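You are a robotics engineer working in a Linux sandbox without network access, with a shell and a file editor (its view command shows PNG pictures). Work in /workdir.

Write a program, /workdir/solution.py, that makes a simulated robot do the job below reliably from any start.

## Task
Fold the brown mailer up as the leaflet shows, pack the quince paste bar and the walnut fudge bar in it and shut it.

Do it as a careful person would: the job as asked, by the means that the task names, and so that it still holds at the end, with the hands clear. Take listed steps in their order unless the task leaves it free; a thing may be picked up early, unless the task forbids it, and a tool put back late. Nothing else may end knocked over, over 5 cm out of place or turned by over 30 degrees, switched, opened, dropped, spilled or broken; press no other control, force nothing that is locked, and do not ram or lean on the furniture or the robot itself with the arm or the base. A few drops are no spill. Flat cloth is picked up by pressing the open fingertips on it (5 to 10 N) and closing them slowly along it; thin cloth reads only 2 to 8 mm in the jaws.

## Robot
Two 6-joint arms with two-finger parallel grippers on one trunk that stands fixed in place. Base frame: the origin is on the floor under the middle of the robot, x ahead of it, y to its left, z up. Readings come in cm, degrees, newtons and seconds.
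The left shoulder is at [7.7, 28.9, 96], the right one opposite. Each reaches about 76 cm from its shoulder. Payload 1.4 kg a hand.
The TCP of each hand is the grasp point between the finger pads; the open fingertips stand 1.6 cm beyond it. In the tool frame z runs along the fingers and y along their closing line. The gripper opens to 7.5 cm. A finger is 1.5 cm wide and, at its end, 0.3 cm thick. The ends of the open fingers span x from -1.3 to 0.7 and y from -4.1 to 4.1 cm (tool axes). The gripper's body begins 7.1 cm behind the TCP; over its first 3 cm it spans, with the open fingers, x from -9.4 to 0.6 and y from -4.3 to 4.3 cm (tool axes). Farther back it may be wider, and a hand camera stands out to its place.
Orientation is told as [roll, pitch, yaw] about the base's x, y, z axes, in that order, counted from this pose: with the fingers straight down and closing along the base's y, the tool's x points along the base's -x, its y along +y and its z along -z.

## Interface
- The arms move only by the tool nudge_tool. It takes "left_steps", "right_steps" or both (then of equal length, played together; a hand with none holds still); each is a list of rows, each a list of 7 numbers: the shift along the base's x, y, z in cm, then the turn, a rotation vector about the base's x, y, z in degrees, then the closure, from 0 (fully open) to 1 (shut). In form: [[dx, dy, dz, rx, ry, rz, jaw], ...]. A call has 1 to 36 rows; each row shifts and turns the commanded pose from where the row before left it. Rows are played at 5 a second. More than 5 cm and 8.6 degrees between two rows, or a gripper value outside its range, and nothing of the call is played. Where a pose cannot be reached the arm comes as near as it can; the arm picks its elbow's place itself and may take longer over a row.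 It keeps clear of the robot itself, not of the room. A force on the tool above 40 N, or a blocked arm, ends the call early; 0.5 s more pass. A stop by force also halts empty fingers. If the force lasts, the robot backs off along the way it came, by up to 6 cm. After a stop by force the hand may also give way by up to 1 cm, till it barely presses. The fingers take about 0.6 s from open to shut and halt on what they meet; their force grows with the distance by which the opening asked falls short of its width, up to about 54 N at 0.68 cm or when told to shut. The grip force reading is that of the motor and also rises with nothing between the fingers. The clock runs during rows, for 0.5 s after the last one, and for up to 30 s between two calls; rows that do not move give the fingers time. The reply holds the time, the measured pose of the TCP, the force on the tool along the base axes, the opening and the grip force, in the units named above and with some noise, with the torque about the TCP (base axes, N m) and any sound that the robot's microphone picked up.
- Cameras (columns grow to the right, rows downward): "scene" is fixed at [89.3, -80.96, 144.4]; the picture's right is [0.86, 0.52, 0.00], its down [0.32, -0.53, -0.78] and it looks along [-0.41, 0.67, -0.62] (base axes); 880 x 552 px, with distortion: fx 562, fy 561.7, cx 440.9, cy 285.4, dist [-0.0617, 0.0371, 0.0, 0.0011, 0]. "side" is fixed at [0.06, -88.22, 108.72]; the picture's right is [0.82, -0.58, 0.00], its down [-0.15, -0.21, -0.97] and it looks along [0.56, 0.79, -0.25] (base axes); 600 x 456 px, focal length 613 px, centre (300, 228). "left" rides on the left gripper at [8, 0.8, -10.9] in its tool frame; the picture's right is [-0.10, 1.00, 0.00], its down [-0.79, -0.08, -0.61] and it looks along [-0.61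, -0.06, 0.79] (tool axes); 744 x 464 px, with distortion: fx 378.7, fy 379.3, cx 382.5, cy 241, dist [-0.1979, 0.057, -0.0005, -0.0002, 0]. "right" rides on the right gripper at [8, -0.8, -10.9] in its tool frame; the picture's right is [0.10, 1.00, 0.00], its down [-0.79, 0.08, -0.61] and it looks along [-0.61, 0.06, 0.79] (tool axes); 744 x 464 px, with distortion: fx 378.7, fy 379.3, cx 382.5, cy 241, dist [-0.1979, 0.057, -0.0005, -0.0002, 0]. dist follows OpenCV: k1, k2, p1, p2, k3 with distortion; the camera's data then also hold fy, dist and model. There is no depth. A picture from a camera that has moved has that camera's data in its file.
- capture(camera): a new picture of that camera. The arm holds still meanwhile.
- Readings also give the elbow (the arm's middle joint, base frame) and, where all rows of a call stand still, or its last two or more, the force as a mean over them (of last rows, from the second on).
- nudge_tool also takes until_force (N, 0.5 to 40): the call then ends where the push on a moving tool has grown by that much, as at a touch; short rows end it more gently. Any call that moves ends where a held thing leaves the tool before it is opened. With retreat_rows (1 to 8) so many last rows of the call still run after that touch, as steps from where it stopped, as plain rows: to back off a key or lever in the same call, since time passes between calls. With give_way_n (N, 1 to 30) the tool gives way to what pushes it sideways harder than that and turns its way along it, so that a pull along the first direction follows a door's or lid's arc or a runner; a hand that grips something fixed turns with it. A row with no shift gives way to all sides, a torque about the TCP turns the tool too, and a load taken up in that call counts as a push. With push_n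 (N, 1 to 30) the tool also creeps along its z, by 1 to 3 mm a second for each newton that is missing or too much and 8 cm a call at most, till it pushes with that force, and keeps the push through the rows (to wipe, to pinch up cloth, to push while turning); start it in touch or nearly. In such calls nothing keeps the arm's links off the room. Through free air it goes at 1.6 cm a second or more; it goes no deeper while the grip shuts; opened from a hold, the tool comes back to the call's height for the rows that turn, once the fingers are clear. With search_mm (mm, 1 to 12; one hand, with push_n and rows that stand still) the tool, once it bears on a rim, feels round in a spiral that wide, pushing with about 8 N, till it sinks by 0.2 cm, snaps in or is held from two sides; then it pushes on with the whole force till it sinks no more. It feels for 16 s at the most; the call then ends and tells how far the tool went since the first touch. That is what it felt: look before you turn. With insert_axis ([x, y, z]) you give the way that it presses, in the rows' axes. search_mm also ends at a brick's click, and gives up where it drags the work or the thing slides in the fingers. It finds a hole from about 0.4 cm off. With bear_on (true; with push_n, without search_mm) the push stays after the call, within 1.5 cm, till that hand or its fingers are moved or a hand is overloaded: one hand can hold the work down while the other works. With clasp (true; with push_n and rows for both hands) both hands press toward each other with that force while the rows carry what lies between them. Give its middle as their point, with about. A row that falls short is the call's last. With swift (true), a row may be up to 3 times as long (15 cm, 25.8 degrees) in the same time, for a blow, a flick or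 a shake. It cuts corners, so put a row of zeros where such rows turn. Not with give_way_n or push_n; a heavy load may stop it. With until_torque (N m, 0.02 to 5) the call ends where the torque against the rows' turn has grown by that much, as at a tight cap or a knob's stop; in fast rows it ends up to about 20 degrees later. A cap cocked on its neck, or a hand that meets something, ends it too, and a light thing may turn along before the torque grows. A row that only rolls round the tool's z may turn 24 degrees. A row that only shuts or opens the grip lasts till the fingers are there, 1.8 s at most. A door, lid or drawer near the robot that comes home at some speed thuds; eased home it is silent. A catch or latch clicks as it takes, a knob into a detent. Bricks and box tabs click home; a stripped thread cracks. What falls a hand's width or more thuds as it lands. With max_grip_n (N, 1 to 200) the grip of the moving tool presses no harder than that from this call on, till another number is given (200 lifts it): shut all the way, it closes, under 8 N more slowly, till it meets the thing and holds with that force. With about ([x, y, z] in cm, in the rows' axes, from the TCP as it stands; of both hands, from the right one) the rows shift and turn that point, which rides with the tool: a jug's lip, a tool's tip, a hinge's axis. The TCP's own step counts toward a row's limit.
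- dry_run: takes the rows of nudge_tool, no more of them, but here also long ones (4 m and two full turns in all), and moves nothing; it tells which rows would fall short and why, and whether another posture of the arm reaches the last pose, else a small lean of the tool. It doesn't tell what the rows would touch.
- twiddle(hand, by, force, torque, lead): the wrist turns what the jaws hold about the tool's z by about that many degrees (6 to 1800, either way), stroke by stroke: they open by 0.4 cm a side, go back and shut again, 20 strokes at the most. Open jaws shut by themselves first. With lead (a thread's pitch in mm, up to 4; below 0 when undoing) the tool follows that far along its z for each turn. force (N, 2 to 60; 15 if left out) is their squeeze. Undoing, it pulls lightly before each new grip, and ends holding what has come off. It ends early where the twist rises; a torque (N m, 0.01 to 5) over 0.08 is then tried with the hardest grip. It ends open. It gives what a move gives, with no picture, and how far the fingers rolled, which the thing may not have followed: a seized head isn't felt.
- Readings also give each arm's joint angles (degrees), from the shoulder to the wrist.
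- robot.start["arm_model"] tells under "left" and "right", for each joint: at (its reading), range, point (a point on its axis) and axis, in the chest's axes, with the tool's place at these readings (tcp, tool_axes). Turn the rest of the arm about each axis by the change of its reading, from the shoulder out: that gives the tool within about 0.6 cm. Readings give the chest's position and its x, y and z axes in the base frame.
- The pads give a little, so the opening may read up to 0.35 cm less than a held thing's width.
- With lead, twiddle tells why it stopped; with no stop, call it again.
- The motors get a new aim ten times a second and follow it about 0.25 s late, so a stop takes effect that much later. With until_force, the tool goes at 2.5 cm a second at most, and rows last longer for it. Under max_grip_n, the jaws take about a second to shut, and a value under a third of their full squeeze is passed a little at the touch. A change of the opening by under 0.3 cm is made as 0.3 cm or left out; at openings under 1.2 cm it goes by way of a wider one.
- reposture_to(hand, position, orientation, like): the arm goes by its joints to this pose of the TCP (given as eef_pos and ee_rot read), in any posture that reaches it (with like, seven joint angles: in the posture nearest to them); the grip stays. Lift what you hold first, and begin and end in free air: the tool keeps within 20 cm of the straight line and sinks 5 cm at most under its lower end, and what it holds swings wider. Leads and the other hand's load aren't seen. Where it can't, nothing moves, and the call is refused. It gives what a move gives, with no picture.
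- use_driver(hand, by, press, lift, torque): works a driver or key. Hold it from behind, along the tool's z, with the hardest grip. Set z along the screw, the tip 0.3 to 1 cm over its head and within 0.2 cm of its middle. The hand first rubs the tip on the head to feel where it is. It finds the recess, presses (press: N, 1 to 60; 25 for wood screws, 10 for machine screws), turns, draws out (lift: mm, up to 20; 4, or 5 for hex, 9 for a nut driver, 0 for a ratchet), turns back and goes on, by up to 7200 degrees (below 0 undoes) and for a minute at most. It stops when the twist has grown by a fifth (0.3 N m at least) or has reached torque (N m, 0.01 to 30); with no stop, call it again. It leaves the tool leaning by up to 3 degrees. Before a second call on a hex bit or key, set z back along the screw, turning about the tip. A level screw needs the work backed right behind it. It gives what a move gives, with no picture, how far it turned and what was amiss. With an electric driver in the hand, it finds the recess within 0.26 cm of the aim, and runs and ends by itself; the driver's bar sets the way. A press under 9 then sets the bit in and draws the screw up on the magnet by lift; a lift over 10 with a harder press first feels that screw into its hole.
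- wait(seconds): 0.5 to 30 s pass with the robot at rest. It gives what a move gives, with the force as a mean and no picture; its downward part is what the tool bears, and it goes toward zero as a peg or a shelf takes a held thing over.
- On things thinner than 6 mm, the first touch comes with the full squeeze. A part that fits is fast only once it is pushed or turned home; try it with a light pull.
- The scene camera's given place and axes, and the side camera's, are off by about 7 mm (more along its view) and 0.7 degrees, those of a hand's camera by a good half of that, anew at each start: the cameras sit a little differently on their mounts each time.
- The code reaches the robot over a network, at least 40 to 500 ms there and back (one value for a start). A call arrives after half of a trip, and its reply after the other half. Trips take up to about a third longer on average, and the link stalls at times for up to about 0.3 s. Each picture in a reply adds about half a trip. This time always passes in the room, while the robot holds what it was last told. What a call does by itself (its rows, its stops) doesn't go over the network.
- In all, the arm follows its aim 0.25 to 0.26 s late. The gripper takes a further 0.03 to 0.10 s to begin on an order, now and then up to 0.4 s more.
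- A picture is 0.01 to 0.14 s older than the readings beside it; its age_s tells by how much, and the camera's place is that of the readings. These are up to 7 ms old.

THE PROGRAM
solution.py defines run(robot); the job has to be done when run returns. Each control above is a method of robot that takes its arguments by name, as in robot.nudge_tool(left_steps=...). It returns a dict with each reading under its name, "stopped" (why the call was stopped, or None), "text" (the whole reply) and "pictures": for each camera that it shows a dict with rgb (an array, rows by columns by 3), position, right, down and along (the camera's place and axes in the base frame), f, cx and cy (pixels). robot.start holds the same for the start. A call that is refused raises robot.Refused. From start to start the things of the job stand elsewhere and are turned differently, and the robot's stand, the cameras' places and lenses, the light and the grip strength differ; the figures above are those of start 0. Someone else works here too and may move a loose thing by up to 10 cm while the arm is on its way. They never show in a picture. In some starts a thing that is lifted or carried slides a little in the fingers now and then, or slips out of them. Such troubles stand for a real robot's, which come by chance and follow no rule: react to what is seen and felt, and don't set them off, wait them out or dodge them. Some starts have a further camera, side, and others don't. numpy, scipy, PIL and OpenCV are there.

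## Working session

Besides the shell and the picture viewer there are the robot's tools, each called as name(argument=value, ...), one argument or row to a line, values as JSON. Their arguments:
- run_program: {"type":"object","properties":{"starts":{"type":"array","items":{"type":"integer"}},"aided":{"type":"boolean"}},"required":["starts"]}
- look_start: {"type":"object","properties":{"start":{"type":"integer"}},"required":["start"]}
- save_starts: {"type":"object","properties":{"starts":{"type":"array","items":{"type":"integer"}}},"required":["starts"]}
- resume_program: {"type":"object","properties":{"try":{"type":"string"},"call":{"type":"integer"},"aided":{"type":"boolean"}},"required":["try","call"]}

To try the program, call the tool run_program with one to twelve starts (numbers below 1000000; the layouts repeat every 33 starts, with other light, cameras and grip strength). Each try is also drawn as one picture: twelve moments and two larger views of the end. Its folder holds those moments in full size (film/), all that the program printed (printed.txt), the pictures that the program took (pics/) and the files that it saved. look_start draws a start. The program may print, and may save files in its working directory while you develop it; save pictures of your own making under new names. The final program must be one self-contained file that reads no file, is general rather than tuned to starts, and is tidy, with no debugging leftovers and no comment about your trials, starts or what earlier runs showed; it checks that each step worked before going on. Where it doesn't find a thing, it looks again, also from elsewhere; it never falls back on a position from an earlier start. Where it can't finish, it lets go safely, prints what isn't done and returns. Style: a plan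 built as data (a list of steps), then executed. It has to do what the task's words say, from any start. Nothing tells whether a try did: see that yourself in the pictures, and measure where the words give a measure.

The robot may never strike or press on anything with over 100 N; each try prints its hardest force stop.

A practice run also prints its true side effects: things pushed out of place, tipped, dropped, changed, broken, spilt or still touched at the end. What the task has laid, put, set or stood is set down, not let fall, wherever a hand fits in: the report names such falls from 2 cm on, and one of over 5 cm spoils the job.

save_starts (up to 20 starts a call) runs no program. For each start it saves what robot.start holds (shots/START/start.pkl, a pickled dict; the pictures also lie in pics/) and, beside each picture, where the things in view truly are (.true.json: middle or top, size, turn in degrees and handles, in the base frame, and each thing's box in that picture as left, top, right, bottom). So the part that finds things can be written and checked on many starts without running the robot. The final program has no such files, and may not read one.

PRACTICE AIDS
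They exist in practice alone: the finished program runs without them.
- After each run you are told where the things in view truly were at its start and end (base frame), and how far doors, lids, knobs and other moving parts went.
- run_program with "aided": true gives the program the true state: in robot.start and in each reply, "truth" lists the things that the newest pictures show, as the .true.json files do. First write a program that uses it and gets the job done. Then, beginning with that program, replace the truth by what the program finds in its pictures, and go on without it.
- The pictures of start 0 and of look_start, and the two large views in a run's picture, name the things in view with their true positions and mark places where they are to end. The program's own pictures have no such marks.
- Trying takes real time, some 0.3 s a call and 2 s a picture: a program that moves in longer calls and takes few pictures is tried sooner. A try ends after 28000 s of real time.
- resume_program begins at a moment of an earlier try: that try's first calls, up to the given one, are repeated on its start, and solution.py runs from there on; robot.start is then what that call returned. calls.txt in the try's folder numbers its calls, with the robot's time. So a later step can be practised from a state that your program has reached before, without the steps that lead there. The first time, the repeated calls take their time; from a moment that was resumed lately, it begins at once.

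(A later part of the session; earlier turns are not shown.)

run_program(
  starts=[164,165,196,168,170,171,172,173,174,176,177,179],
  aided=true,
)

```text
start 164: the program ran to its end; ended at 1059 s after 512 calls; force stops 0; side effects: none; picture: runs/092_start164/film.png
truly, at the start (base frame, cm): brown mailer middle [40.1, -8.1, 74.1], turned -126.0 degrees; quince paste bar middle [44.4, 33.7, 74.9], turned -155.0 degrees; brown mailer inside top [40.4, -8.3, 74.3], turned -126.0 degrees; walnut fudge bar middle [43.7, -36.1, 74.8], turned -166.0 degrees; neck gasket middle [32.6, -71.0, 74.3], turned -90.0 degrees; riser tube middle [52.6, -71.0, 83.6], turned -90.0 degrees; level sleeve middle [52.6, -65.0, 77.5], turned -90.0 degrees; neck collar middle [32.6, -80.0, 74.4], turned -90.0 degrees; draining block middle [52.6, -71.0, 75.9], turned -90.0 degrees; gas charger middle [52.6, -76.5, 77.8], turned -90.0 degrees; brown mailer right inner wall middle [28.8, -23.5, 74.1], turned to 0.0 degrees (shut 90.0, open 0.0); brown mailer right lid wing middle [47.9, -26.8, 74.1], turned to 0.0 degrees (shut 90.0, open 0.0); brown mailer right back ear middle [40.2, -22.4, 74.1], turned to 0.0 degrees (shut 90.0, open 0.0); brown mailer right wall top middle [30.8, -20.8, 74.1], turned to 0.0 degrees (shut 90.0, open 0.0); brown mailer right outer wall middle [32.8, -18.1, 74.1], turned to -0.0 degrees (shut 90.0, open 0.0); siphon bottle middle [47.6, -93.0, 83.2], turned -90.0 degrees
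truly, at the end (base frame, cm): brown mailer middle [39.6, 1.0, 74.1], turned -88.0 degrees; quince paste bar middle [39.6, 1.2, 75.2], turned 93.0 degrees; brown mailer inside top [40.0, 1.0, 74.3], turned -88.0 degrees; walnut fudge bar middle [39.8, 1.2, 77.0], turned -89.0 degrees; brown mailer left wall top middle [39.2, 10.0, 80.2], turned to 93.2 degrees (shut 90.0, open 0.0); brown mailer right wall top middle [39.9, -8.0, 80.2], turned to 93.5 degrees (shut 90.0, open 0.0); brown mailer left front ear middle [36.0, 9.8, 77.1], turned to 89.5 degrees (shut 90.0, open 0.0); brown mailer right front ear middle [36.8, -8.2, 77.1], turned to 89.5 degrees (shut 90.0, open 0.0); brown mailer left outer wall middle [39.2, 10.3, 77.2], turned to 89.6 degrees (shut 90.0, open 0.0); brown mailer left lid wing middle [39.3, 9.2, 77.8], turned to 90.1 degrees (shut 90.0, open 0.0); brown mailer left inner wall middle [39.2, 9.6, 77.2], turned to 86.1 degrees (shut 90.0, open 0.0); brown mailer right outer wall middle [40.0, -8.4, 77.2], turned to 89.6 degrees (shut 90.0, open 0.0); brown mailer right lid wing middle [40.0, -7.3, 77.8], turned to 89.0 degrees (shut 90.0, open 0.0); brown mailer right inner wall middle [39.9, -7.7, 77.2], turned to 85.8 degrees (shut 90.0, open 0.0); brown mailer left back ear middle [42.3, 10.1, 77.0], turned to 89.5 degrees (shut 90.0, open 0.0); brown mailer right back ear middle [43.0, -7.9, 77.0], turned to 89.5 degrees (shut 90.0, open 0.0)
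truly, parts that move: brown mailer right inner wall turns from 90 (shut) to 0 (open) degrees: 0 at the start, 0 to 110.1 on the way, 85.8 at the end; brown mailer right lid wing turns from 90 (shut) to 0 (open) degrees: 0 at the start, -1 to 150.4 on the way, 89 at the end; brown mailer right back ear turns from 90 (shut) to 0 (open) degrees: 0 at the start, -26.3 to 149.9 on the way, 89.5 at the end; brown mailer right wall top turns from 90 (shut) to 0 (open) degrees: 0 at the start, -1.5 to 98.7 on the way, 93.5 at the end; brown mailer right outer wall turns from 90 (shut) to 0 (open) degrees: -0 at the start, -0 to 90.5 on the way, 89.6 at the end; brown mailer right front ear turns from 90 (shut) to 0 (open) degrees: -0 at the start, -27.8 to 155.3 on the way, 89.5 at the end; brown mailer back wall turns from 90 (shut) to 0 (open) degrees: -0 at the start, -0 to 147.3 on the way, 90.9 at the end; brown mailer left front ear turns from 90 (shut) to 0 (open) degrees: -0 at the start, -27.8 to 153.5 on the way, 89.5 at the end
The mailer is folded, packed and shut.
END 18.1 call 512 t1058 cpu35 pics 111 M(39.6,1.0,74.1 y-88 t0) err(0.3 -0.3 -0.2) Ltop=90/93 Lin=90/86 Rtop=90/94 Rin=90/86
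tries 7.2

start 165: the program ran to its end; ended at 1060 s after 534 calls; force stops 0; side effects: none; picture: runs/092_start165/film.png
truly, at the start (base frame, cm): brown mailer middle [47.2, -0.8, 74.1], turned -54.0 degrees; quince paste bar middle [48.4, 34.0, 74.9], turned -13.0 degrees; brown mailer inside top [47.5, -0.6, 74.3], turned -54.0 degrees; walnut fudge bar middle [59.0, -49.2, 74.8], turned -31.0 degrees; neck gasket middle [42.6, -76.0, 74.3], turned -90.0 degrees; brown mailer left inner wall middle [36.0, 14.6, 74.1], turned to 0.0 degrees (shut 90.0, open 0.0); brown mailer left wall top middle [37.9, 11.9, 74.1], turned to 0.0 degrees (shut 90.0, open 0.0); brown mailer left lid wing middle [55.1, 17.8, 74.1], turned to 0.0 degrees (shut 90.0, open 0.0); brown mailer left back ear middle [47.4, 13.5, 74.1], turned to 0.0 degrees (shut 90.0, open 0.0)
truly, at the end (base frame, cm): brown mailer middle [39.8, -0.8, 74.1], turned -88.0 degrees; quince paste bar middle [40.2, -1.2, 75.2], turned -90.0 degrees; brown mailer inside top [40.2, -0.8, 74.3], turned -88.0 degrees; walnut fudge bar middle [39.7, -0.6, 77.0], turned 91.0 degrees; brown mailer left wall top middle [39.5, 8.2, 80.2], turned to 93.0 degrees (shut 90.0, open 0.0); brown mailer right wall top middle [40.1, -9.9, 80.2], turned to 92.9 degrees (shut 90.0, open 0.0); brown mailer left front ear middle [36.4, 8.1, 77.1], turned to 89.5 degrees (shut 90.0, open 0.0); brown mailer right front ear middle [36.9, -9.9, 77.1], turned to 89.5 degrees (shut 90.0, open 0.0); brown mailer left outer wall middle [39.5, 8.5, 77.2], turned to 89.6 degrees (shut 90.0, open 0.0); brown mailer left lid wing middle [39.7, 7.4, 77.8], turned to 89.4 degrees (shut 90.0, open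 0.0); brown mailer right outer wall middle [40.1, -10.2, 77.2], turned to 89.6 degrees (shut 90.0, open 0.0); brown mailer right lid wing middle [40.2, -9.0, 77.8], turned to 89.9 degrees (shut 90.0, open 0.0); brown mailer left inner wall middle [39.5, 7.8, 77.2], turned to 86.4 degrees (shut 90.0, open 0.0); brown mailer right inner wall middle [40.1, -9.5, 77.2], turned to 86.5 degrees (shut 90.0, open 0.0); brown mailer left back ear middle [42.6, 8.3, 77.0], turned to 89.5 degrees (shut 90.0, open 0.0); brown mailer right back ear middle [43.2, -9.7, 77.0], turned to 89.5 degrees (shut 90.0, open 0.0)
truly, parts that move: brown mailer left inner wall turns from 90 (shut) to 0 (open) degrees: 0 at the start, 0 to 106.2 on the way, 86.4 at the end; brown mailer left wall top turns from 90 (shut) to 0 (open) degrees: 0 at the start, 0 to 99.3 on the way, 93 at the end; brown mailer left lid wing turns from 90 (shut) to 0 (open) degrees: 0 at the start, -0.7 to 152.3 on the way, 89.4 at the end; brown mailer left back ear turns from 90 (shut) to 0 (open) degrees: 0 at the start, -35.6 to 147.8 on the way, 89.5 at the end; brown mailer left outer wall turns from 90 (shut) to 0 (open) degrees: -0 at the start, -0.4 to 90.4 on the way, 89.6 at the end; brown mailer right front ear turns from 90 (shut) to 0 (open) degrees: -0 at the start, -29 to 154.3 on the way, 89.5 at the end; brown mailer front wall turns from 90 (shut) to 0 (open) degrees: 0 at the start, 0 to 148.9 on the way, 89.3 at the end; brown mailer left front ear turns from 90 (shut) to 0 (open) degrees: -0 at the start, -29 to 155.7 on the way, 89.5 at the end
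The mailer is folded, packed and shut.
END 18.1 call 534 t1059 cpu36 pics 120 M(39.8,-0.8,74.1 y-88 t0) err(0.1 -0.2 0.0) Ltop=90/93 Lin=90/86 Rtop=89/93 Rin=90/86
tries 3.2 7.2

start 196: the program ran to its end; ended at 1205 s after 520 calls; force stops 0; side effects: none; picture: runs/092_start196/film.png
truly, at the start (base frame, cm): brown mailer middle [47.2, -16.6, 74.1], turned 15.0 degrees; quince paste bar middle [63.0, 20.1, 74.9], turned 48.0 degrees; brown mailer inside top [47.1, -16.3, 74.3], turned 15.0 degrees; walnut fudge bar middle [40.5, -32.8, 74.8], turned -169.0 degrees; brown mailer left wall top middle [31.9, -20.7, 74.1], turned to -0.0 degrees (shut 90.0, open 0.0); brown mailer left inner wall middle [28.7, -21.5, 74.1], turned to -0.0 degrees (shut 90.0, open 0.0); brown mailer left outer wall middle [35.2, -19.8, 74.1], turned to -0.0 degrees (shut 90.0, open 0.0); brown mailer left front ear middle [38.2, -27.9, 74.1], turned to -0.0 degrees (shut 90.0, open 0.0); brown mailer left back ear middle [33.9, -11.3, 74.1], turned to 0.0 degrees (shut 90.0, open 0.0); brown mailer front wall middle [49.4, -25.0, 74.1], turned to 0.0 degrees (shut 90.0, open 0.0); brown mailer back wall middle [44.9, -8.2, 74.1], turned to -0.0 degrees (shut 90.0, open 0.0); brown mailer left lid wing middle [32.6, -2.6, 74.1], turned to 0.0 degrees (shut 90.0, open 0.0); brown mailer lid middle [42.7, 0.0, 74.1], turned to -0.0 degrees (shut 90.0, open 0.0); brown mailer right front ear middle [60.5, -22.0, 74.1], turned to -0.0 degrees (shut 90.0, open 0.0); brown mailer right outer wall middle [59.1, -13.5, 74.1], turned to -0.0 degrees (shut 90.0, open 0.0); brown mailer right back ear middle [56.1, -5.4, 74.1], turned to 0.0 degrees (shut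 90.0, open 0.0)
truly, at the end (base frame, cm): brown mailer middle [40.9, 1.3, 74.1], turned -88.0 degrees; quince paste bar middle [41.6, 1.5, 75.2], turned -90.0 degrees; brown mailer inside top [41.3, 1.3, 74.3], turned -88.0 degrees; walnut fudge bar middle [40.8, 1.4, 77.0], turned -88.0 degrees; brown mailer left wall top middle [40.6, 10.3, 80.2], turned to 93.6 degrees (shut 90.0, open 0.0); brown mailer right wall top middle [41.1, -7.7, 80.2], turned to 92.8 degrees (shut 90.0, open 0.0); brown mailer left front ear middle [37.4, 10.2, 77.1], turned to 89.5 degrees (shut 90.0, open 0.0); brown mailer right front ear middle [37.9, -7.8, 77.1], turned to 89.5 degrees (shut 90.0, open 0.0); brown mailer left outer wall middle [40.6, 10.7, 77.2], turned to 89.6 degrees (shut 90.0, open 0.0); brown mailer left lid wing middle [40.7, 9.5, 77.8], turned to 89.0 degrees (shut 90.0, open 0.0); brown mailer left inner wall middle [40.6, 9.9, 77.2], turned to 85.7 degrees (shut 90.0, open 0.0); brown mailer right outer wall middle [41.1, -8.0, 77.2], turned to 89.6 degrees (shut 90.0, open 0.0); brown mailer right lid wing middle [41.2, -6.9, 77.8], turned to 89.2 degrees (shut 90.0, open 0.0); brown mailer right inner wall middle [41.1, -7.3, 77.2], turned to 86.5 degrees (shut 90.0, open 0.0); brown mailer left back ear middle [43.7, 10.4, 77.0], turned to 89.5 degrees (shut 90.0, open 0.0); brown mailer right back ear middle [44.2, -7.6, 77.0], turned to 89.5 degrees (shut 90.0, open 0.0)
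truly, parts that move: brown mailer left wall top turns from 90 (shut) to 0 (open) degrees: -0 at the start, -0 to 98.5 on the way, 93.6 at the end; brown mailer left inner wall turns from 90 (shut) to 0 (open) degrees: -0 at the start, -0 to 106.6 on the way, 85.7 at the end; brown mailer left outer wall turns from 90 (shut) to 0 (open) degrees: -0 at the start, -0.3 to 90.4 on the way, 89.6 at the end; brown mailer left front ear turns from 90 (shut) to 0 (open) degrees: -0 at the start, -18.4 to 151.3 on the way, 89.5 at the end; brown mailer left back ear turns from 90 (shut) to 0 (open) degrees: 0 at the start, -42.8 to 152.9 on the way, 89.5 at the end; brown mailer front wall turns from 90 (shut) to 0 (open) degrees: 0 at the start, 0 to 144.7 on the way, 89.3 at the end; brown mailer back wall turns from 90 (shut) to 0 (open) degrees: -0 at the start, -0 to 152 on the way, 91 at the end; brown mailer left lid wing turns from 90 (shut) to 0 (open) degrees: 0 at the start, 0 to 150.6 on the way, 89 at the end
The mailer is folded, packed and shut.
END 18.1 call 520 t1203 cpu36 pics 117 M(40.9,1.3,74.1 y-88 t0) err(-0.8 -0.3 -0.5) Ltop=90/94 Lin=90/86 Rtop=90/93 Rin=90/86
tries 7.2

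start 168: the program ran to its end; ended at 1054 s after 510 calls; force stops 0; side effects: none; picture: runs/092_start168/film.png
truly, at the start (base frame, cm): brown mailer middle [41.7, -12.3, 74.1], turned -119.0 degrees; quince paste bar middle [55.0, 19.3, 74.9], turned -84.0 degrees; brown mailer inside top [42.1, -12.4, 74.3], turned -119.0 degrees; walnut fudge bar middle [42.0, -39.2, 74.8], turned -17.0 degrees; brown mailer right inner wall middle [32.4, -28.9, 74.1], turned to 0.0 degrees (shut 90.0, open 0.0); brown mailer right wall top middle [34.0, -26.0, 74.1], turned to 0.0 degrees (shut 90.0, open 0.0); brown mailer right outer wall middle [35.6, -23.1, 74.1], turned to -0.0 degrees (shut 90.0, open 0.0); brown mailer right back ear middle [43.6, -26.5, 74.1], turned to 0.0 degrees (shut 90.0, open 0.0); brown mailer right front ear middle [28.6, -18.1, 74.1], turned to -0.0 degrees (shut 90.0, open 0.0); brown mailer right lid wing middle [51.7, -29.8, 74.1], turned to 0.0 degrees (shut 90.0, open 0.0); brown mailer back wall middle [49.3, -16.5, 74.1], turned to -0.0 degrees (shut 90.0, open 0.0); brown mailer front wall middle [34.2, -8.0, 74.1], turned to 0.0 degrees (shut 90.0, open 0.0); brown mailer lid middle [56.8, -20.7, 74.1], turned to -0.0 degrees (shut 90.0, open 0.0); brown mailer tuck flap middle [63.9, -24.7, 74.1], turned to -0.0 degrees (shut 90.0, open 0.0); brown mailer left back ear middle [54.8, -6.4, 74.1], turned to 0.0 degrees (shut 90.0, open 0.0); brown mailer left outer wall middle [47.8, -1.4, 74.1], turned to -0.0 degrees (shut 90.0, open 0.0)
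truly, at the end (base frame, cm): brown mailer middle [38.9, -0.1, 74.1], turned -90.0 degrees; quince paste bar middle [39.5, 0.3, 75.2], turned -91.0 degrees; brown mailer inside top [39.3, -0.1, 74.3], turned -90.0 degrees; walnut fudge bar middle [38.8, -0.2, 77.0], turned 91.0 degrees; brown mailer right wall top middle [38.8, -9.1, 80.2], turned to 93.1 degrees (shut 90.0, open 0.0); brown mailer left wall top middle [38.9, 8.9, 80.2], turned to 92.9 degrees (shut 90.0, open 0.0); brown mailer right front ear middle [35.7, -9.1, 77.1], turned to 89.5 degrees (shut 90.0, open 0.0); brown mailer left front ear middle [35.8, 9.0, 77.1], turned to 89.5 degrees (shut 90.0, open 0.0); brown mailer right outer wall middle [38.8, -9.4, 77.2], turned to 89.6 degrees (shut 90.0, open 0.0); brown mailer right lid wing middle [38.9, -8.3, 77.8], turned to 89.0 degrees (shut 90.0, open 0.0); brown mailer right inner wall middle [38.8, -8.7, 77.2], turned to 86.2 degrees (shut 90.0, open 0.0); brown mailer left outer wall middle [38.9, 9.3, 77.2], turned to 89.6 degrees (shut 90.0, open 0.0); brown mailer left lid wing middle [39.0, 8.1, 77.8], turned to 89.7 degrees (shut 90.0, open 0.0); brown mailer left inner wall middle [38.9, 8.6, 77.2], turned to 86.4 degrees (shut 90.0, open 0.0); brown mailer right back ear middle [41.9, -9.1, 77.0], turned to 89.5 degrees (shut 90.0, open 0.0); brown mailer left back ear middle [42.1, 8.9, 77.0], turned to 89.5 degrees (shut 90.0, open 0.0)
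truly, parts that move: brown mailer right inner wall turns from 90 (shut) to 0 (open) degrees: 0 at the start, 0 to 108.2 on the way, 86.2 at the end; brown mailer right wall top turns from 90 (shut) to 0 (open) degrees: 0 at the start, -1.5 to 99 on the way, 93.1 at the end; brown mailer right outer wall turns from 90 (shut) to 0 (open) degrees: -0 at the start, -0 to 90.4 on the way, 89.6 at the end; brown mailer right back ear turns from 90 (shut) to 0 (open) degrees: 0 at the start, -37.6 to 150.6 on the way, 89.5 at the end; brown mailer right front ear turns from 90 (shut) to 0 (open) degrees: -0 at the start, -26.6 to 157.9 on the way, 89.5 at the end; brown mailer right lid wing turns from 90 (shut) to 0 (open) degrees: 0 at the start, -1.1 to 149.9 on the way, 89 at the end; brown mailer back wall turns from 90 (shut) to 0 (open) degrees: -0 at the start, -0 to 150.7 on the way, 90.9 at the end; brown mailer front wall turns from 90 (shut) to 0 (open) degrees: 0 at the start, 0 to 147.8 on the way, 89.3 at the end
The mailer is folded, packed and shut.
END 18.1 call 510 t1053 cpu35 pics 111 M(38.9,-0.1,74.1 y-90 t0) err(0.8 0.3 -0.6) lid=87/92 Ltop=90/93 Lin=90/86 Rtop=89/93 Rin=90/86
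tries 7.2

start 170: the program ran to its end; ended at 1048 s after 506 calls; force stops 0; side effects: none; picture: runs/092_start170/film.png
truly, at the start (base frame, cm): brown mailer middle [45.9, 18.8, 74.1], turned 122.0 degrees; quince paste bar middle [55.8, 47.2, 74.9], turned 38.0 degrees; brown mailer inside top [45.6, 18.6, 74.3], turned 122.0 degrees; walnut fudge bar middle [39.0, -16.9, 74.8], turned 27.0 degrees; brown mailer tuck flap middle [24.3, 5.4, 74.1], turned to -0.0 degrees (shut 90.0, open 0.0); brown mailer lid middle [31.2, 9.7, 74.1], turned to -0.0 degrees (shut 90.0, open 0.0); brown mailer left lid wing middle [36.7, 0.8, 74.1], turned to 0.0 degrees (shut 90.0, open 0.0); brown mailer right lid wing middle [25.7, 18.6, 74.1], turned to 0.0 degrees (shut 90.0, open 0.0); brown mailer back wall middle [38.5, 14.2, 74.1], turned to -0.0 degrees (shut 90.0, open 0.0); brown mailer left back ear middle [44.6, 4.5, 74.1], turned to 0.0 degrees (shut 90.0, open 0.0); brown mailer right back ear middle [32.6, 24.0, 74.1], turned to 0.0 degrees (shut 90.0, open 0.0); brown mailer left outer wall middle [52.4, 8.2, 74.1], turned to -0.0 degrees (shut 90.0, open 0.0); brown mailer right inner wall middle [35.8, 35.0, 74.1], turned to 0.0 degrees (shut 90.0, open 0.0); brown mailer left wall top middle [54.2, 5.3, 74.1], turned to 0.0 degrees (shut 90.0, open 0.0); brown mailer left inner wall middle [55.9, 2.5, 74.1], turned to 0.0 degrees (shut 90.0, open 0.0); brown mailer right outer wall middle [39.4, 29.3, 74.1], turned to -0.0 degrees (shut 90.0, open 0.0)
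truly, at the end (base frame, cm): brown mailer middle [38.6, 1.2, 74.1], turned -92.0 degrees; quince paste bar middle [39.1, 1.8, 75.2], turned -92.0 degrees; brown mailer inside top [39.0, 1.2, 74.3], turned -92.0 degrees; walnut fudge bar middle [38.4, 1.0, 77.0], turned 89.0 degrees; brown mailer right wall top middle [38.3, -7.8, 80.2], turned to 92.8 degrees (shut 90.0, open 0.0); brown mailer left wall top middle [38.9, 10.2, 80.2], turned to 93.2 degrees (shut 90.0, open 0.0); brown mailer right front ear middle [35.1, -7.7, 77.1], turned to 89.5 degrees (shut 90.0, open 0.0); brown mailer left front ear middle [35.7, 10.3, 77.1], turned to 89.5 degrees (shut 90.0, open 0.0); brown mailer right outer wall middle [38.3, -8.2, 77.2], turned to 89.6 degrees (shut 90.0, open 0.0); brown mailer right lid wing middle [38.4, -7.1, 77.8], turned to 89.0 degrees (shut 90.0, open 0.0); brown mailer left outer wall middle [38.9, 10.5, 77.2], turned to 89.6 degrees (shut 90.0, open 0.0); brown mailer right inner wall middle [38.3, -7.5, 77.2], turned to 86.5 degrees (shut 90.0, open 0.0); brown mailer left lid wing middle [39.0, 9.4, 77.8], turned to 89.0 degrees (shut 90.0, open 0.0); brown mailer left inner wall middle [38.9, 9.8, 77.2], turned to 86.2 degrees (shut 90.0, open 0.0); brown mailer left back ear middle [42.0, 10.1, 77.0], turned to 89.5 degrees (shut 90.0, open 0.0); brown mailer lid middle [38.7, 1.2, 80.0], turned to 91.5 degrees (shut 90.0, open 0.0)
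truly, parts that move: brown mailer tuck flap turns from 90 (shut) to 0 (open) degrees: -0 at the start, -0 to 113.5 on the way, 88.1 at the end; brown mailer lid turns from 90 (shut) to 0 (open) degrees: -0 at the start, -21.2 to 91.5 on the way, 91.5 at the end; brown mailer left lid wing turns from 90 (shut) to 0 (open) degrees: 0 at the start, 0 to 149.5 on the way, 89 at the end; brown mailer right lid wing turns from 90 (shut) to 0 (open) degrees: 0 at the start, 0 to 149.3 on the way, 89 at the end; brown mailer back wall turns from 90 (shut) to 0 (open) degrees: -0 at the start, -0 to 152.9 on the way, 90.9 at the end; brown mailer left back ear turns from 90 (shut) to 0 (open) degrees: 0 at the start, -47.3 to 150.9 on the way, 89.5 at the end; brown mailer right back ear turns from 90 (shut) to 0 (open) degrees: 0 at the start, -47.3 to 147.5 on the way, 89.5 at the end; brown mailer left outer wall turns from 90 (shut) to 0 (open) degrees: -0 at the start, -0 to 90.4 on the way, 89.6 at the end
The mailer is folded, packed and shut.
END 18.1 call 506 t1047 cpu35 pics 113 M(38.6,1.2,74.1 y-92 t0) err(0.5 -0.3 -0.1) lid=85/92 Ltop=90/93 Lin=90/86 Rtop=89/93
tries 7.2

start 171: the program ran to its end; ended at 1212 s after 519 calls; force stops 0; side effects: none; picture: runs/092_start171/film.png
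truly, at the start (base frame, cm): brown mailer middle [45.6, -14.6, 74.1], turned -125.0 degrees; quince paste bar middle [42.2, 16.8, 74.9], turned 4.0 degrees; brown mailer inside top [45.9, -14.9, 74.3], turned -125.0 degrees; walnut fudge bar middle [43.2, -37.0, 74.8], turned 7.0 degrees; brown mailer left front ear middle [45.3, -0.3, 74.1], turned to -0.0 degrees (shut 90.0, open 0.0); brown mailer front wall middle [38.5, -9.6, 74.1], turned to 0.0 degrees (shut 90.0, open 0.0); brown mailer left outer wall middle [52.8, -4.5, 74.1], turned to -0.0 degrees (shut 90.0, open 0.0); brown mailer left wall top middle [54.7, -1.8, 74.1], turned to 0.0 degrees (shut 90.0, open 0.0); brown mailer left inner wall middle [56.7, 1.0, 74.1], turned to 0.0 degrees (shut 90.0, open 0.0); brown mailer right front ear middle [32.0, -19.0, 74.1], turned to -0.0 degrees (shut 90.0, open 0.0); brown mailer right inner wall middle [34.6, -30.2, 74.1], turned to 0.0 degrees (shut 90.0, open 0.0); brown mailer left back ear middle [59.2, -10.2, 74.1], turned to 0.0 degrees (shut 90.0, open 0.0); brown mailer right outer wall middle [38.4, -24.7, 74.1], turned to -0.0 degrees (shut 90.0, open 0.0); brown mailer right wall top middle [36.5, -27.5, 74.1], turned to 0.0 degrees (shut 90.0, open 0.0); brown mailer back wall middle [52.7, -19.7, 74.1], turned to -0.0 degrees (shut 90.0, open 0.0); neck gasket middle [37.6, -76.0, 74.3], turned -90.0 degrees
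truly, at the end (base frame, cm): brown mailer middle [39.2, -0.5, 74.1], turned -86.0 degrees; quince paste bar middle [39.7, -0.9, 75.2], turned -87.0 degrees; brown mailer inside top [39.6, -0.5, 74.3], turned -86.0 degrees; walnut fudge bar middle [39.1, -0.9, 77.0], turned 94.0 degrees; brown mailer left wall top middle [38.6, 8.5, 80.2], turned to 93.1 degrees (shut 90.0, open 0.0); brown mailer right wall top middle [39.8, -9.5, 80.2], turned to 93.1 degrees (shut 90.0, open 0.0); brown mailer left front ear middle [35.4, 8.2, 77.1], turned to 89.5 degrees (shut 90.0, open 0.0); brown mailer right front ear middle [36.6, -9.7, 77.1], turned to 89.5 degrees (shut 90.0, open 0.0); brown mailer left outer wall middle [38.6, 8.8, 77.2], turned to 89.6 degrees (shut 90.0, open 0.0); brown mailer left lid wing middle [38.7, 7.6, 77.8], turned to 91.9 degrees (shut 90.0, open 0.0); brown mailer left inner wall middle [38.6, 8.1, 77.2], turned to 86.3 degrees (shut 90.0, open 0.0); brown mailer right outer wall middle [39.8, -9.9, 77.2], turned to 89.6 degrees (shut 90.0, open 0.0); brown mailer right lid wing middle [39.8, -8.7, 77.8], turned to 89.0 degrees (shut 90.0, open 0.0); brown mailer right inner wall middle [39.8, -9.2, 77.2], turned to 86.3 degrees (shut 90.0, open 0.0); brown mailer left back ear middle [41.7, 8.7, 77.0], turned to 89.5 degrees (shut 90.0, open 0.0); brown mailer right back ear middle [42.9, -9.3, 77.0], turned to 89.5 degrees (shut 90.0, open 0.0)
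truly, parts that move: brown mailer left front ear turns from 90 (shut) to 0 (open) degrees: -0 at the start, -27.8 to 152.8 on the way, 89.5 at the end; brown mailer front wall turns from 90 (shut) to 0 (open) degrees: 0 at the start, 0 to 148.5 on the way, 89.3 at the end; brown mailer left outer wall turns from 90 (shut) to 0 (open) degrees: -0 at the start, -0.4 to 90.4 on the way, 89.6 at the end; brown mailer left wall top turns from 90 (shut) to 0 (open) degrees: 0 at the start, 0 to 99.4 on the way, 93.1 at the end; brown mailer left inner wall turns from 90 (shut) to 0 (open) degrees: 0 at the start, -0.1 to 106.1 on the way, 86.3 at the end; brown mailer right front ear turns from 90 (shut) to 0 (open) degrees: -0 at the start, -27.8 to 152.7 on the way, 89.5 at the end; brown mailer right inner wall turns from 90 (shut) to 0 (open) degrees: 0 at the start, 0 to 107.5 on the way, 86.3 at the end; brown mailer left back ear turns from 90 (shut) to 0 (open) degrees: 0 at the start, -27.6 to 151 on the way, 89.5 at the end
The mailer is folded, packed and shut.
END 18.1 call 519 t1210 cpu35 pics 117 M(39.2,-0.5,74.1 y-86 t0) err(0.1 -0.0 -0.5) Ltop=90/93 Lin=90/86 Rtop=90/93 Rin=90/86 Rwing=84/89
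tries 7.2

start 172: the program ran to its end; ended at 1043 s after 499 calls; force stops 0; side effects: none; picture: runs/092_start172/film.png
truly, at the start (base frame, cm): brown mailer middle [51.0, -6.6, 74.1], turned 133.0 degrees; quince paste bar middle [44.0, 21.2, 74.9], turned 9.0 degrees; brown mailer inside top [50.7, -6.9, 74.3], turned 133.0 degrees; walnut fudge bar middle [37.4, -41.8, 74.8], turned -171.0 degrees; brown mailer right inner wall middle [37.9, 7.3, 74.1], turned to 0.0 degrees (shut 90.0, open 0.0); brown mailer right wall top middle [40.2, 4.9, 74.1], turned to 0.0 degrees (shut 90.0, open 0.0); brown mailer right back ear middle [36.9, -4.1, 74.1], turned to 0.0 degrees (shut 90.0, open 0.0); brown mailer right outer wall middle [42.5, 2.4, 74.1], turned to -0.0 degrees (shut 90.0, open 0.0); brown mailer right lid wing middle [31.2, -10.9, 74.1], turned to 0.0 degrees (shut 90.0, open 0.0); brown mailer tuck flap middle [32.5, -24.0, 74.1], turned to -0.0 degrees (shut 90.0, open 0.0); brown mailer lid middle [38.4, -18.4, 74.1], turned to -0.0 degrees (shut 90.0, open 0.0); brown mailer back wall middle [44.7, -12.6, 74.1], turned to -0.0 degrees (shut 90.0, open 0.0); brown mailer right front ear middle [49.4, 7.6, 74.1], turned to -0.0 degrees (shut 90.0, open 0.0); brown mailer left lid wing middle [45.6, -26.1, 74.1], turned to 0.0 degrees (shut 90.0, open 0.0); brown mailer left back ear middle [52.6, -20.8, 74.1], turned to 0.0 degrees (shut 90.0, open 0.0); brown mailer front wall middle [57.3, -0.7, 74.1], turned to 0.0 degrees (shut 90.0, open 0.0)
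truly, at the end (base frame, cm): brown mailer middle [39.9, -0.9, 74.1], turned -93.0 degrees; quince paste bar middle [40.2, -0.5, 75.2], turned -94.0 degrees; brown mailer inside top [40.3, -1.0, 74.3], turned -93.0 degrees; walnut fudge bar middle [40.2, -0.8, 77.0], turned -93.0 degrees; brown mailer right wall top middle [39.4, -9.9, 80.2], turned to 93.0 degrees (shut 90.0, open 0.0); brown mailer left wall top middle [40.4, 8.1, 80.2], turned to 93.0 degrees (shut 90.0, open 0.0); brown mailer right front ear middle [36.2, -9.8, 77.1], turned to 89.5 degrees (shut 90.0, open 0.0); brown mailer left front ear middle [37.2, 8.2, 77.1], turned to 89.5 degrees (shut 90.0, open 0.0); brown mailer right outer wall middle [39.4, -10.3, 77.2], turned to 89.6 degrees (shut 90.0, open 0.0); brown mailer right lid wing middle [39.5, -9.2, 77.8], turned to 89.4 degrees (shut 90.0, open 0.0); brown mailer right inner wall middle [39.4, -9.6, 77.2], turned to 86.3 degrees (shut 90.0, open 0.0); brown mailer left outer wall middle [40.4, 8.4, 77.2], turned to 89.6 degrees (shut 90.0, open 0.0); brown mailer left lid wing middle [40.4, 7.3, 77.8], turned to 89.1 degrees (shut 90.0, open 0.0); brown mailer left inner wall middle [40.4, 7.7, 77.2], turned to 86.4 degrees (shut 90.0, open 0.0); brown mailer right back ear middle [42.5, -10.1, 77.0], turned to 89.5 degrees (shut 90.0, open 0.0); brown mailer left back ear middle [43.5, 7.9, 77.0], turned to 89.5 degrees (shut 90.0, open 0.0)
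truly, parts that move: brown mailer right inner wall turns from 90 (shut) to 0 (open) degrees: 0 at the start, 0 to 110.4 on the way, 86.3 at the end; brown mailer right wall top turns from 90 (shut) to 0 (open) degrees: 0 at the start, -1.4 to 99.2 on the way, 93 at the end; brown mailer right back ear turns from 90 (shut) to 0 (open) degrees: 0 at the start, -49.1 to 149 on the way, 89.5 at the end; brown mailer right outer wall turns from 90 (shut) to 0 (open) degrees: -0 at the start, -0 to 90.4 on the way, 89.6 at the end; brown mailer right lid wing turns from 90 (shut) to 0 (open) degrees: 0 at the start, 0 to 152.2 on the way, 89.4 at the end; brown mailer tuck flap turns from 90 (shut) to 0 (open) degrees: -0 at the start, -0 to 115.2 on the way, 88.1 at the end; brown mailer lid turns from 90 (shut) to 0 (open) degrees: -0 at the start, -22.7 to 91.5 on the way, 91.5 at the end; brown mailer back wall turns from 90 (shut) to 0 (open) degrees: -0 at the start, -0 to 153.5 on the way, 90.9 at the end
The mailer is folded, packed and shut.
END 18.1 call 499 t1042 cpu34 pics 109 M(39.9,-0.9,74.1 y-93 t0) err(0.6 0.4 -0.3) Ltop=89/93 Lin=90/86 Rtop=90/93 Rin=90/86
tries 7.2

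start 173: the program ran to its end; ended at 1122 s after 512 calls; force stops 0; side effects: none; picture: runs/092_start173/film.png
truly, at the start (base frame, cm): brown mailer middle [49.9, -20.4, 74.1], turned 150.0 degrees; quince paste bar middle [48.0, 17.8, 74.9], turned 82.0 degrees; brown mailer inside top [49.7, -20.7, 74.3], turned 150.0 degrees; walnut fudge bar middle [55.3, -56.3, 74.8], turned -24.0 degrees; brown mailer right inner wall middle [33.4, -10.8, 74.1], turned to -0.0 degrees (shut 90.0, open 0.0); brown mailer right wall top middle [36.3, -12.5, 74.1], turned to -0.0 degrees (shut 90.0, open 0.0); brown mailer tuck flap middle [37.2, -42.4, 74.1], turned to -0.0 degrees (shut 90.0, open 0.0); brown mailer right front ear middle [44.3, -7.2, 74.1], turned to -0.0 degrees (shut 90.0, open 0.0); brown mailer right outer wall middle [39.2, -14.2, 74.1], turned to -0.0 degrees (shut 90.0, open 0.0); brown mailer right back ear middle [35.7, -22.0, 74.1], turned to 0.0 degrees (shut 90.0, open 0.0); neck gasket middle [42.6, -81.0, 74.3], turned -90.0 degrees; brown mailer lid middle [41.3, -35.3, 74.1], turned to -0.0 degrees (shut 90.0, open 0.0); brown mailer right lid wing middle [32.2, -30.1, 74.1], turned to 0.0 degrees (shut 90.0, open 0.0); brown mailer front wall middle [54.3, -12.9, 74.1], turned to 0.0 degrees (shut 90.0, open 0.0); brown mailer left lid wing middle [50.3, -40.6, 74.1], turned to 0.0 degrees (shut 90.0, open 0.0); neck collar middle [42.6, -90.0, 74.4], turned -90.0 degrees
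truly, at the end (base frame, cm): brown mailer middle [38.8, -0.6, 74.1], turned -92.0 degrees; walnut fudge bar middle [38.7, -0.7, 77.0], turned 89.0 degrees; brown mailer right wall top middle [38.5, -9.6, 80.2], turned to 92.9 degrees (shut 90.0, open 0.0); brown mailer left wall top middle [39.1, 8.4, 80.2], turned to 93.1 degrees (shut 90.0, open 0.0); brown mailer right front ear middle [35.4, -9.5, 77.1], turned to 89.5 degrees (shut 90.0, open 0.0); brown mailer left front ear middle [35.9, 8.5, 77.1], turned to 89.5 degrees (shut 90.0, open 0.0); brown mailer right outer wall middle [38.5, -10.0, 77.2], turned to 89.6 degrees (shut 90.0, open 0.0); brown mailer right lid wing middle [38.7, -8.8, 77.8], turned to 89.8 degrees (shut 90.0, open 0.0); brown mailer left outer wall middle [39.1, 8.7, 77.2], turned to 89.6 degrees (shut 90.0, open 0.0); brown mailer right inner wall middle [38.5, -9.2, 77.2], turned to 86.5 degrees (shut 90.0, open 0.0); brown mailer left lid wing middle [39.2, 7.6, 77.8], turned to 89.0 degrees (shut 90.0, open 0.0); brown mailer left inner wall middle [39.1, 8.0, 77.2], turned to 86.2 degrees (shut 90.0, open 0.0); brown mailer left back ear middle [42.2, 8.3, 77.0], turned to 89.5 degrees (shut 90.0, open 0.0); brown mailer lid middle [38.9, -0.6, 80.0], turned to 91.5 degrees (shut 90.0, open 0.0); brown mailer front wall middle [33.1, -0.4, 77.2], turned to 89.3 degrees (shut 90.0, open 0.0); brown mailer tuck flap middle [33.4, -0.4, 77.1], turned to 88.1 degrees (shut 90.0, open 0.0)
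truly, parts that move: brown mailer right inner wall turns from 90 (shut) to 0 (open) degrees: -0 at the start, -0 to 111.4 on the way, 86.5 at the end; brown mailer right wall top turns from 90 (shut) to 0 (open) degrees: -0 at the start, -1.4 to 98.8 on the way, 92.9 at the end; brown mailer tuck flap turns from 90 (shut) to 0 (open) degrees: -0 at the start, -0 to 118.6 on the way, 88.1 at the end; brown mailer right front ear turns from 90 (shut) to 0 (open) degrees: -0 at the start, -25.3 to 152.2 on the way, 89.5 at the end; brown mailer right outer wall turns from 90 (shut) to 0 (open) degrees: -0 at the start, -4.5 to 90.4 on the way, 89.6 at the end; brown mailer right back ear turns from 90 (shut) to 0 (open) degrees: 0 at the start, -36.7 to 151.4 on the way, 89.5 at the end; brown mailer lid turns from 90 (shut) to 0 (open) degrees: -0 at the start, -21.9 to 91.5 on the way, 91.5 at the end; brown mailer right lid wing turns from 90 (shut) to 0 (open) degrees: 0 at the start, 0 to 152.5 on the way, 89.8 at the end
The mailer is folded, packed and shut.
END 18.1 call 512 t1120 cpu35 pics 109 M(38.8,-0.6,74.1 y-92 t0) err(-0.4 0.5 0.4) Ltop=89/93 Lin=90/86 Rtop=89/93 Rin=90/86
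tries 7.2

start 174: the program ran to its end; ended at 1137 s after 530 calls; force stops 0; side effects: none; picture: runs/092_start174/film.png
truly, at the start (base frame, cm): brown mailer middle [49.9, -11.4, 74.1], turned -13.0 degrees; quince paste bar middle [42.2, 19.0, 74.9], turned -173.0 degrees; brown mailer inside top [50.0, -11.0, 74.3], turned -13.0 degrees; walnut fudge bar middle [48.6, -29.8, 74.8], turned -146.0 degrees; neck gasket middle [42.6, -66.0, 74.3], turned -90.0 degrees; neck collar middle [42.6, -75.0, 74.4], turned -90.0 degrees; riser tube middle [62.6, -66.0, 83.6], turned -90.0 degrees; level sleeve middle [62.6, -60.0, 77.5], turned -90.0 degrees; draining block middle [62.6, -66.0, 75.9], turned -90.0 degrees; gas charger middle [62.6, -71.5, 77.8], turned -90.0 degrees; brown mailer left lid wing middle [43.6, 7.8, 74.1], turned to 0.0 degrees (shut 90.0, open 0.0); brown mailer tuck flap middle [55.6, 13.4, 74.1], turned to -0.0 degrees (shut 90.0, open 0.0); siphon bottle middle [57.6, -88.0, 83.2], turned -90.0 degrees
truly, at the end (base frame, cm): brown mailer middle [38.8, -0.7, 74.1], turned -87.0 degrees; quince paste bar middle [39.3, -0.6, 75.2], turned 91.0 degrees; brown mailer inside top [39.2, -0.7, 74.3], turned -87.0 degrees; walnut fudge bar middle [38.4, -0.7, 77.0], turned -88.0 degrees; brown mailer left wall top middle [38.4, 8.3, 80.2], turned to 93.3 degrees (shut 90.0, open 0.0); brown mailer right wall top middle [39.3, -9.7, 80.2], turned to 93.4 degrees (shut 90.0, open 0.0); brown mailer left front ear middle [35.2, 8.2, 77.1], turned to 89.5 degrees (shut 90.0, open 0.0); brown mailer right front ear middle [36.1, -9.8, 77.1], turned to 89.5 degrees (shut 90.0, open 0.0); brown mailer left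 outer wall middle [38.4, 8.7, 77.2], turned to 89.6 degrees (shut 90.0, open 0.0); brown mailer left lid wing middle [38.5, 7.4, 77.8], turned to 93.2 degrees (shut 90.0, open 0.0); brown mailer left inner wall middle [38.4, 8.0, 77.2], turned to 86.0 degrees (shut 90.0, open 0.0); brown mailer right outer wall middle [39.3, -10.0, 77.2], turned to 89.6 degrees (shut 90.0, open 0.0); brown mailer right lid wing middle [39.4, -8.9, 77.8], turned to 89.0 degrees (shut 90.0, open 0.0); brown mailer right inner wall middle [39.3, -9.3, 77.2], turned to 86.0 degrees (shut 90.0, open 0.0); brown mailer left back ear middle [41.5, 8.5, 77.0], turned to 89.5 degrees (shut 90.0, open 0.0); brown mailer right back ear middle [42.4, -9.5, 77.0], turned to 89.5 degrees (shut 90.0, open 0.0)
truly, parts that move: brown mailer left lid wing turns from 90 (shut) to 0 (open) degrees: 0 at the start, 0 to 158.4 on the way, 93.2 at the end; brown mailer tuck flap turns from 90 (shut) to 0 (open) degrees: -0 at the start, -0 to 112.3 on the way, 88.1 at the end; brown mailer left front ear turns from 90 (shut) to 0 (open) degrees: -0 at the start, -22.7 to 150.4 on the way, 89.5 at the end; brown mailer front wall turns from 90 (shut) to 0 (open) degrees: 0 at the start, 0 to 146.3 on the way, 89.3 at the end; brown mailer left outer wall turns from 90 (shut) to 0 (open) degrees: -0 at the start, -0.1 to 90.4 on the way, 89.6 at the end; brown mailer left wall top turns from 90 (shut) to 0 (open) degrees: -0 at the start, -1.3 to 99.4 on the way, 93.3 at the end; brown mailer left inner wall turns from 90 (shut) to 0 (open) degrees: -0 at the start, -0 to 105.8 on the way, 86 at the end; brown mailer left back ear turns from 90 (shut) to 0 (open) degrees: 0 at the start, -27.8 to 151.4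 on the way, 89.5 at the end
The mailer is folded, packed and shut.
END 18.1 call 530 t1136 cpu37 pics 126 M(38.8,-0.7,74.1 y-87 t0) err(-0.0 0.6 0.6) Ltop=90/93 Lin=90/86 Rtop=89/93 Rin=90/86
tries 7.2

start 176: the program ran to its end; ended at 1152 s after 516 calls; force stops 0; side effects: none; picture: runs/092_start176/film.png
truly, at the start (base frame, cm): brown mailer middle [44.4, 3.3, 74.1], turned -20.0 degrees; quince paste bar middle [39.9, 35.7, 74.9], turned -133.0 degrees; brown mailer inside top [44.5, 3.7, 74.3], turned -20.0 degrees; walnut fudge bar middle [48.3, -33.8, 74.8], turned 69.0 degrees; brown mailer left wall top middle [29.6, 8.9, 74.1], turned to 0.0 degrees (shut 90.0, open 0.0); brown mailer left outer wall middle [32.8, 7.7, 74.1], turned to -0.0 degrees (shut 90.0, open 0.0); brown mailer left inner wall middle [26.5, 10.0, 74.1], turned to 0.0 degrees (shut 90.0, open 0.0); brown mailer left back ear middle [36.6, 15.4, 74.1], turned to 0.0 degrees (shut 90.0, open 0.0); brown mailer left lid wing middle [40.7, 23.2, 74.1], turned to 0.0 degrees (shut 90.0, open 0.0); brown mailer left front ear middle [30.6, -0.7, 74.1], turned to -0.0 degrees (shut 90.0, open 0.0); neck gasket middle [32.6, -66.0, 74.3], turned -90.0 degrees; riser tube middle [52.6, -66.0, 83.6], turned -90.0 degrees; brown mailer back wall middle [47.4, 11.5, 74.1], turned to -0.0 degrees (shut 90.0, open 0.0); level sleeve middle [52.6, -60.0, 77.5], turned -90.0 degrees; brown mailer lid middle [50.4, 19.5, 74.1], turned to -0.0 degrees (shut 90.0, open 0.0); brown mailer front wall middle [41.3, -4.8, 74.1], turned to 0.0 degrees (shut 90.0, open 0.0)
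truly, at the end (base frame, cm): brown mailer middle [40.5, 0.7, 74.1], turned -86.0 degrees; quince paste bar middle [41.2, 0.8, 75.2], turned 92.0 degrees; brown mailer inside top [40.9, 0.8, 74.3], turned -86.0 degrees; walnut fudge bar middle [40.5, 1.1, 77.0], turned 93.0 degrees; brown mailer left wall top middle [39.9, 9.7, 80.2], turned to 93.3 degrees (shut 90.0, open 0.0); brown mailer right wall top middle [41.2, -8.2, 80.2], turned to 92.8 degrees (shut 90.0, open 0.0); brown mailer left front ear middle [36.7, 9.5, 77.1], turned to 89.5 degrees (shut 90.0, open 0.0); brown mailer left outer wall middle [39.9, 10.1, 77.2], turned to 89.6 degrees (shut 90.0, open 0.0); brown mailer left lid wing middle [40.1, 9.0, 77.8], turned to 89.0 degrees (shut 90.0, open 0.0); brown mailer right front ear middle [38.0, -8.5, 77.1], turned to 89.5 degrees (shut 90.0, open 0.0); brown mailer left inner wall middle [39.9, 9.4, 77.2], turned to 86.0 degrees (shut 90.0, open 0.0); brown mailer right outer wall middle [41.2, -8.6, 77.2], turned to 89.6 degrees (shut 90.0, open 0.0); brown mailer right lid wing middle [41.2, -7.4, 77.8], turned to 89.7 degrees (shut 90.0, open 0.0); brown mailer right inner wall middle [41.1, -7.9, 77.2], turned to 86.5 degrees (shut 90.0, open 0.0); brown mailer left back ear middle [43.0, 10.0, 77.0], turned to 89.5 degrees (shut 90.0, open 0.0); brown mailer right back ear middle [44.3, -8.0, 77.0], turned to 89.5 degrees (shut 90.0, open 0.0)
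truly, parts that move: brown mailer left wall top turns from 90 (shut) to 0 (open) degrees: 0 at the start, -0.1 to 99.5 on the way, 93.3 at the end; brown mailer left outer wall turns from 90 (shut) to 0 (open) degrees: -0 at the start, -0.2 to 90.4 on the way, 89.6 at the end; brown mailer left inner wall turns from 90 (shut) to 0 (open) degrees: 0 at the start, 0 to 105.9 on the way, 86 at the end; brown mailer left back ear turns from 90 (shut) to 0 (open) degrees: 0 at the start, -35.1 to 152.8 on the way, 89.5 at the end; brown mailer left lid wing turns from 90 (shut) to 0 (open) degrees: 0 at the start, -0.4 to 153 on the way, 89 at the end; brown mailer left front ear turns from 90 (shut) to 0 (open) degrees: -0 at the start, -26.5 to 157.2 on the way, 89.5 at the end; brown mailer back wall turns from 90 (shut) to 0 (open) degrees: -0 at the start, -0 to 150.1 on the way, 90.9 at the end; brown mailer lid turns from 90 (shut) to 0 (open) degrees: -0 at the start, -22.5 to 91.5 on the way, 91.5 at the end
The mailer is folded, packed and shut.
END 18.1 call 516 t1151 cpu35 pics 114 M(40.5,0.7,74.1 y-86 t0) err(0.3 -0.1 -0.1) Ltop=89/93 Lin=90/86 Rtop=90/93
tries 7.2

start 177: the program ran to its end; ended at 1152 s after 572 calls; force stops 0; side effects: none; picture: runs/092_start177/film.png
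truly, at the start (base frame, cm): brown mailer middle [36.8, -8.7, 74.1], turned -91.0 degrees; quince paste bar middle [33.8, 21.9, 74.9], turned -22.0 degrees; brown mailer inside top [37.2, -8.7, 74.3], turned -91.0 degrees; walnut fudge bar middle [46.0, -36.2, 74.8], turned 45.0 degrees; brown mailer left wall top middle [37.2, 7.1, 74.1], turned to 0.0 degrees (shut 90.0, open 0.0); brown mailer left inner wall middle [37.3, 10.4, 74.1], turned to 0.0 degrees (shut 90.0, open 0.0); brown mailer left outer wall middle [37.1, 3.7, 74.1], turned to -0.0 degrees (shut 90.0, open 0.0); brown mailer left front ear middle [28.6, 3.0, 74.1], turned to -0.0 degrees (shut 90.0, open 0.0); brown mailer left back ear middle [45.7, 2.5, 74.1], turned to 0.0 degrees (shut 90.0, open 0.0); brown mailer front wall middle [28.2, -8.5, 74.1], turned to 0.0 degrees (shut 90.0, open 0.0); neck gasket middle [32.6, -76.0, 74.3], turned -90.0 degrees; brown mailer back wall middle [45.5, -8.9, 74.1], turned to -0.0 degrees (shut 90.0, open 0.0); brown mailer left lid wing middle [54.4, 1.3, 74.1], turned to 0.0 degrees (shut 90.0, open 0.0); brown mailer lid middle [54.1, -9.2, 74.1], turned to -0.0 degrees (shut 90.0, open 0.0); neck collar middle [32.6, -85.0, 74.4], turned -90.0 degrees; brown mailer right front ear middle [28.0, -20.0, 74.1], turned to -0.0 degrees (shut 90.0, open 0.0)
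truly, at the end (base frame, cm): brown mailer middle [39.1, -0.2, 74.1], turned -94.0 degrees; quince paste bar middle [39.8, 0.0, 75.2], turned -95.0 degrees; brown mailer inside top [39.5, -0.2, 74.3], turned -94.0 degrees; walnut fudge bar middle [39.1, -0.5, 77.0], turned 87.0 degrees; brown mailer right wall top middle [38.5, -9.2, 80.2], turned to 92.8 degrees (shut 90.0, open 0.0); brown mailer left wall top middle [39.8, 8.8, 80.2], turned to 93.1 degrees (shut 90.0, open 0.0); brown mailer right front ear middle [35.3, -9.0, 77.1], turned to 89.5 degrees (shut 90.0, open 0.0); brown mailer right outer wall middle [38.5, -9.5, 77.2], turned to 89.6 degrees (shut 90.0, open 0.0); brown mailer left front ear middle [36.6, 9.0, 77.1], turned to 89.5 degrees (shut 90.0, open 0.0); brown mailer right lid wing middle [38.7, -8.4, 77.8], turned to 89.0 degrees (shut 90.0, open 0.0); brown mailer right inner wall middle [38.5, -8.8, 77.2], turned to 86.5 degrees (shut 90.0, open 0.0); brown mailer left outer wall middle [39.8, 9.1, 77.2], turned to 89.6 degrees (shut 90.0, open 0.0); brown mailer left lid wing middle [39.8, 8.0, 77.8], turned to 89.0 degrees (shut 90.0, open 0.0); brown mailer left inner wall middle [39.8, 8.4, 77.2], turned to 86.2 degrees (shut 90.0, open 0.0); brown mailer right back ear middle [41.6, -9.4, 77.0], turned to 89.5 degrees (shut 90.0, open 0.0); brown mailer left back ear middle [42.9, 8.6, 77.0], turned to 89.5 degrees (shut 90.0, open 0.0)
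truly, parts that move: brown mailer left wall top turns from 90 (shut) to 0 (open) degrees: 0 at the start, -1.1 to 99.4 on the way, 93.1 at the end; brown mailer left inner wall turns from 90 (shut) to 0 (open) degrees: 0 at the start, 0 to 106.6 on the way, 86.2 at the end; brown mailer left outer wall turns from 90 (shut) to 0 (open) degrees: -0 at the start, -0.1 to 90.4 on the way, 89.6 at the end; brown mailer left front ear turns from 90 (shut) to 0 (open) degrees: -0 at the start, -20.3 to 154.7 on the way, 89.5 at the end; brown mailer left back ear turns from 90 (shut) to 0 (open) degrees: 0 at the start, -35.1 to 148.8 on the way, 89.5 at the end; brown mailer front wall turns from 90 (shut) to 0 (open) degrees: 0 at the start, -0.1 to 145.5 on the way, 89.3 at the end; brown mailer back wall turns from 90 (shut) to 0 (open) degrees: -0 at the start, -0 to 150.2 on the way, 90.9 at the end; brown mailer left lid wing turns from 90 (shut) to 0 (open) degrees: 0 at the start, -0.4 to 148.8 on the way, 89 at the end
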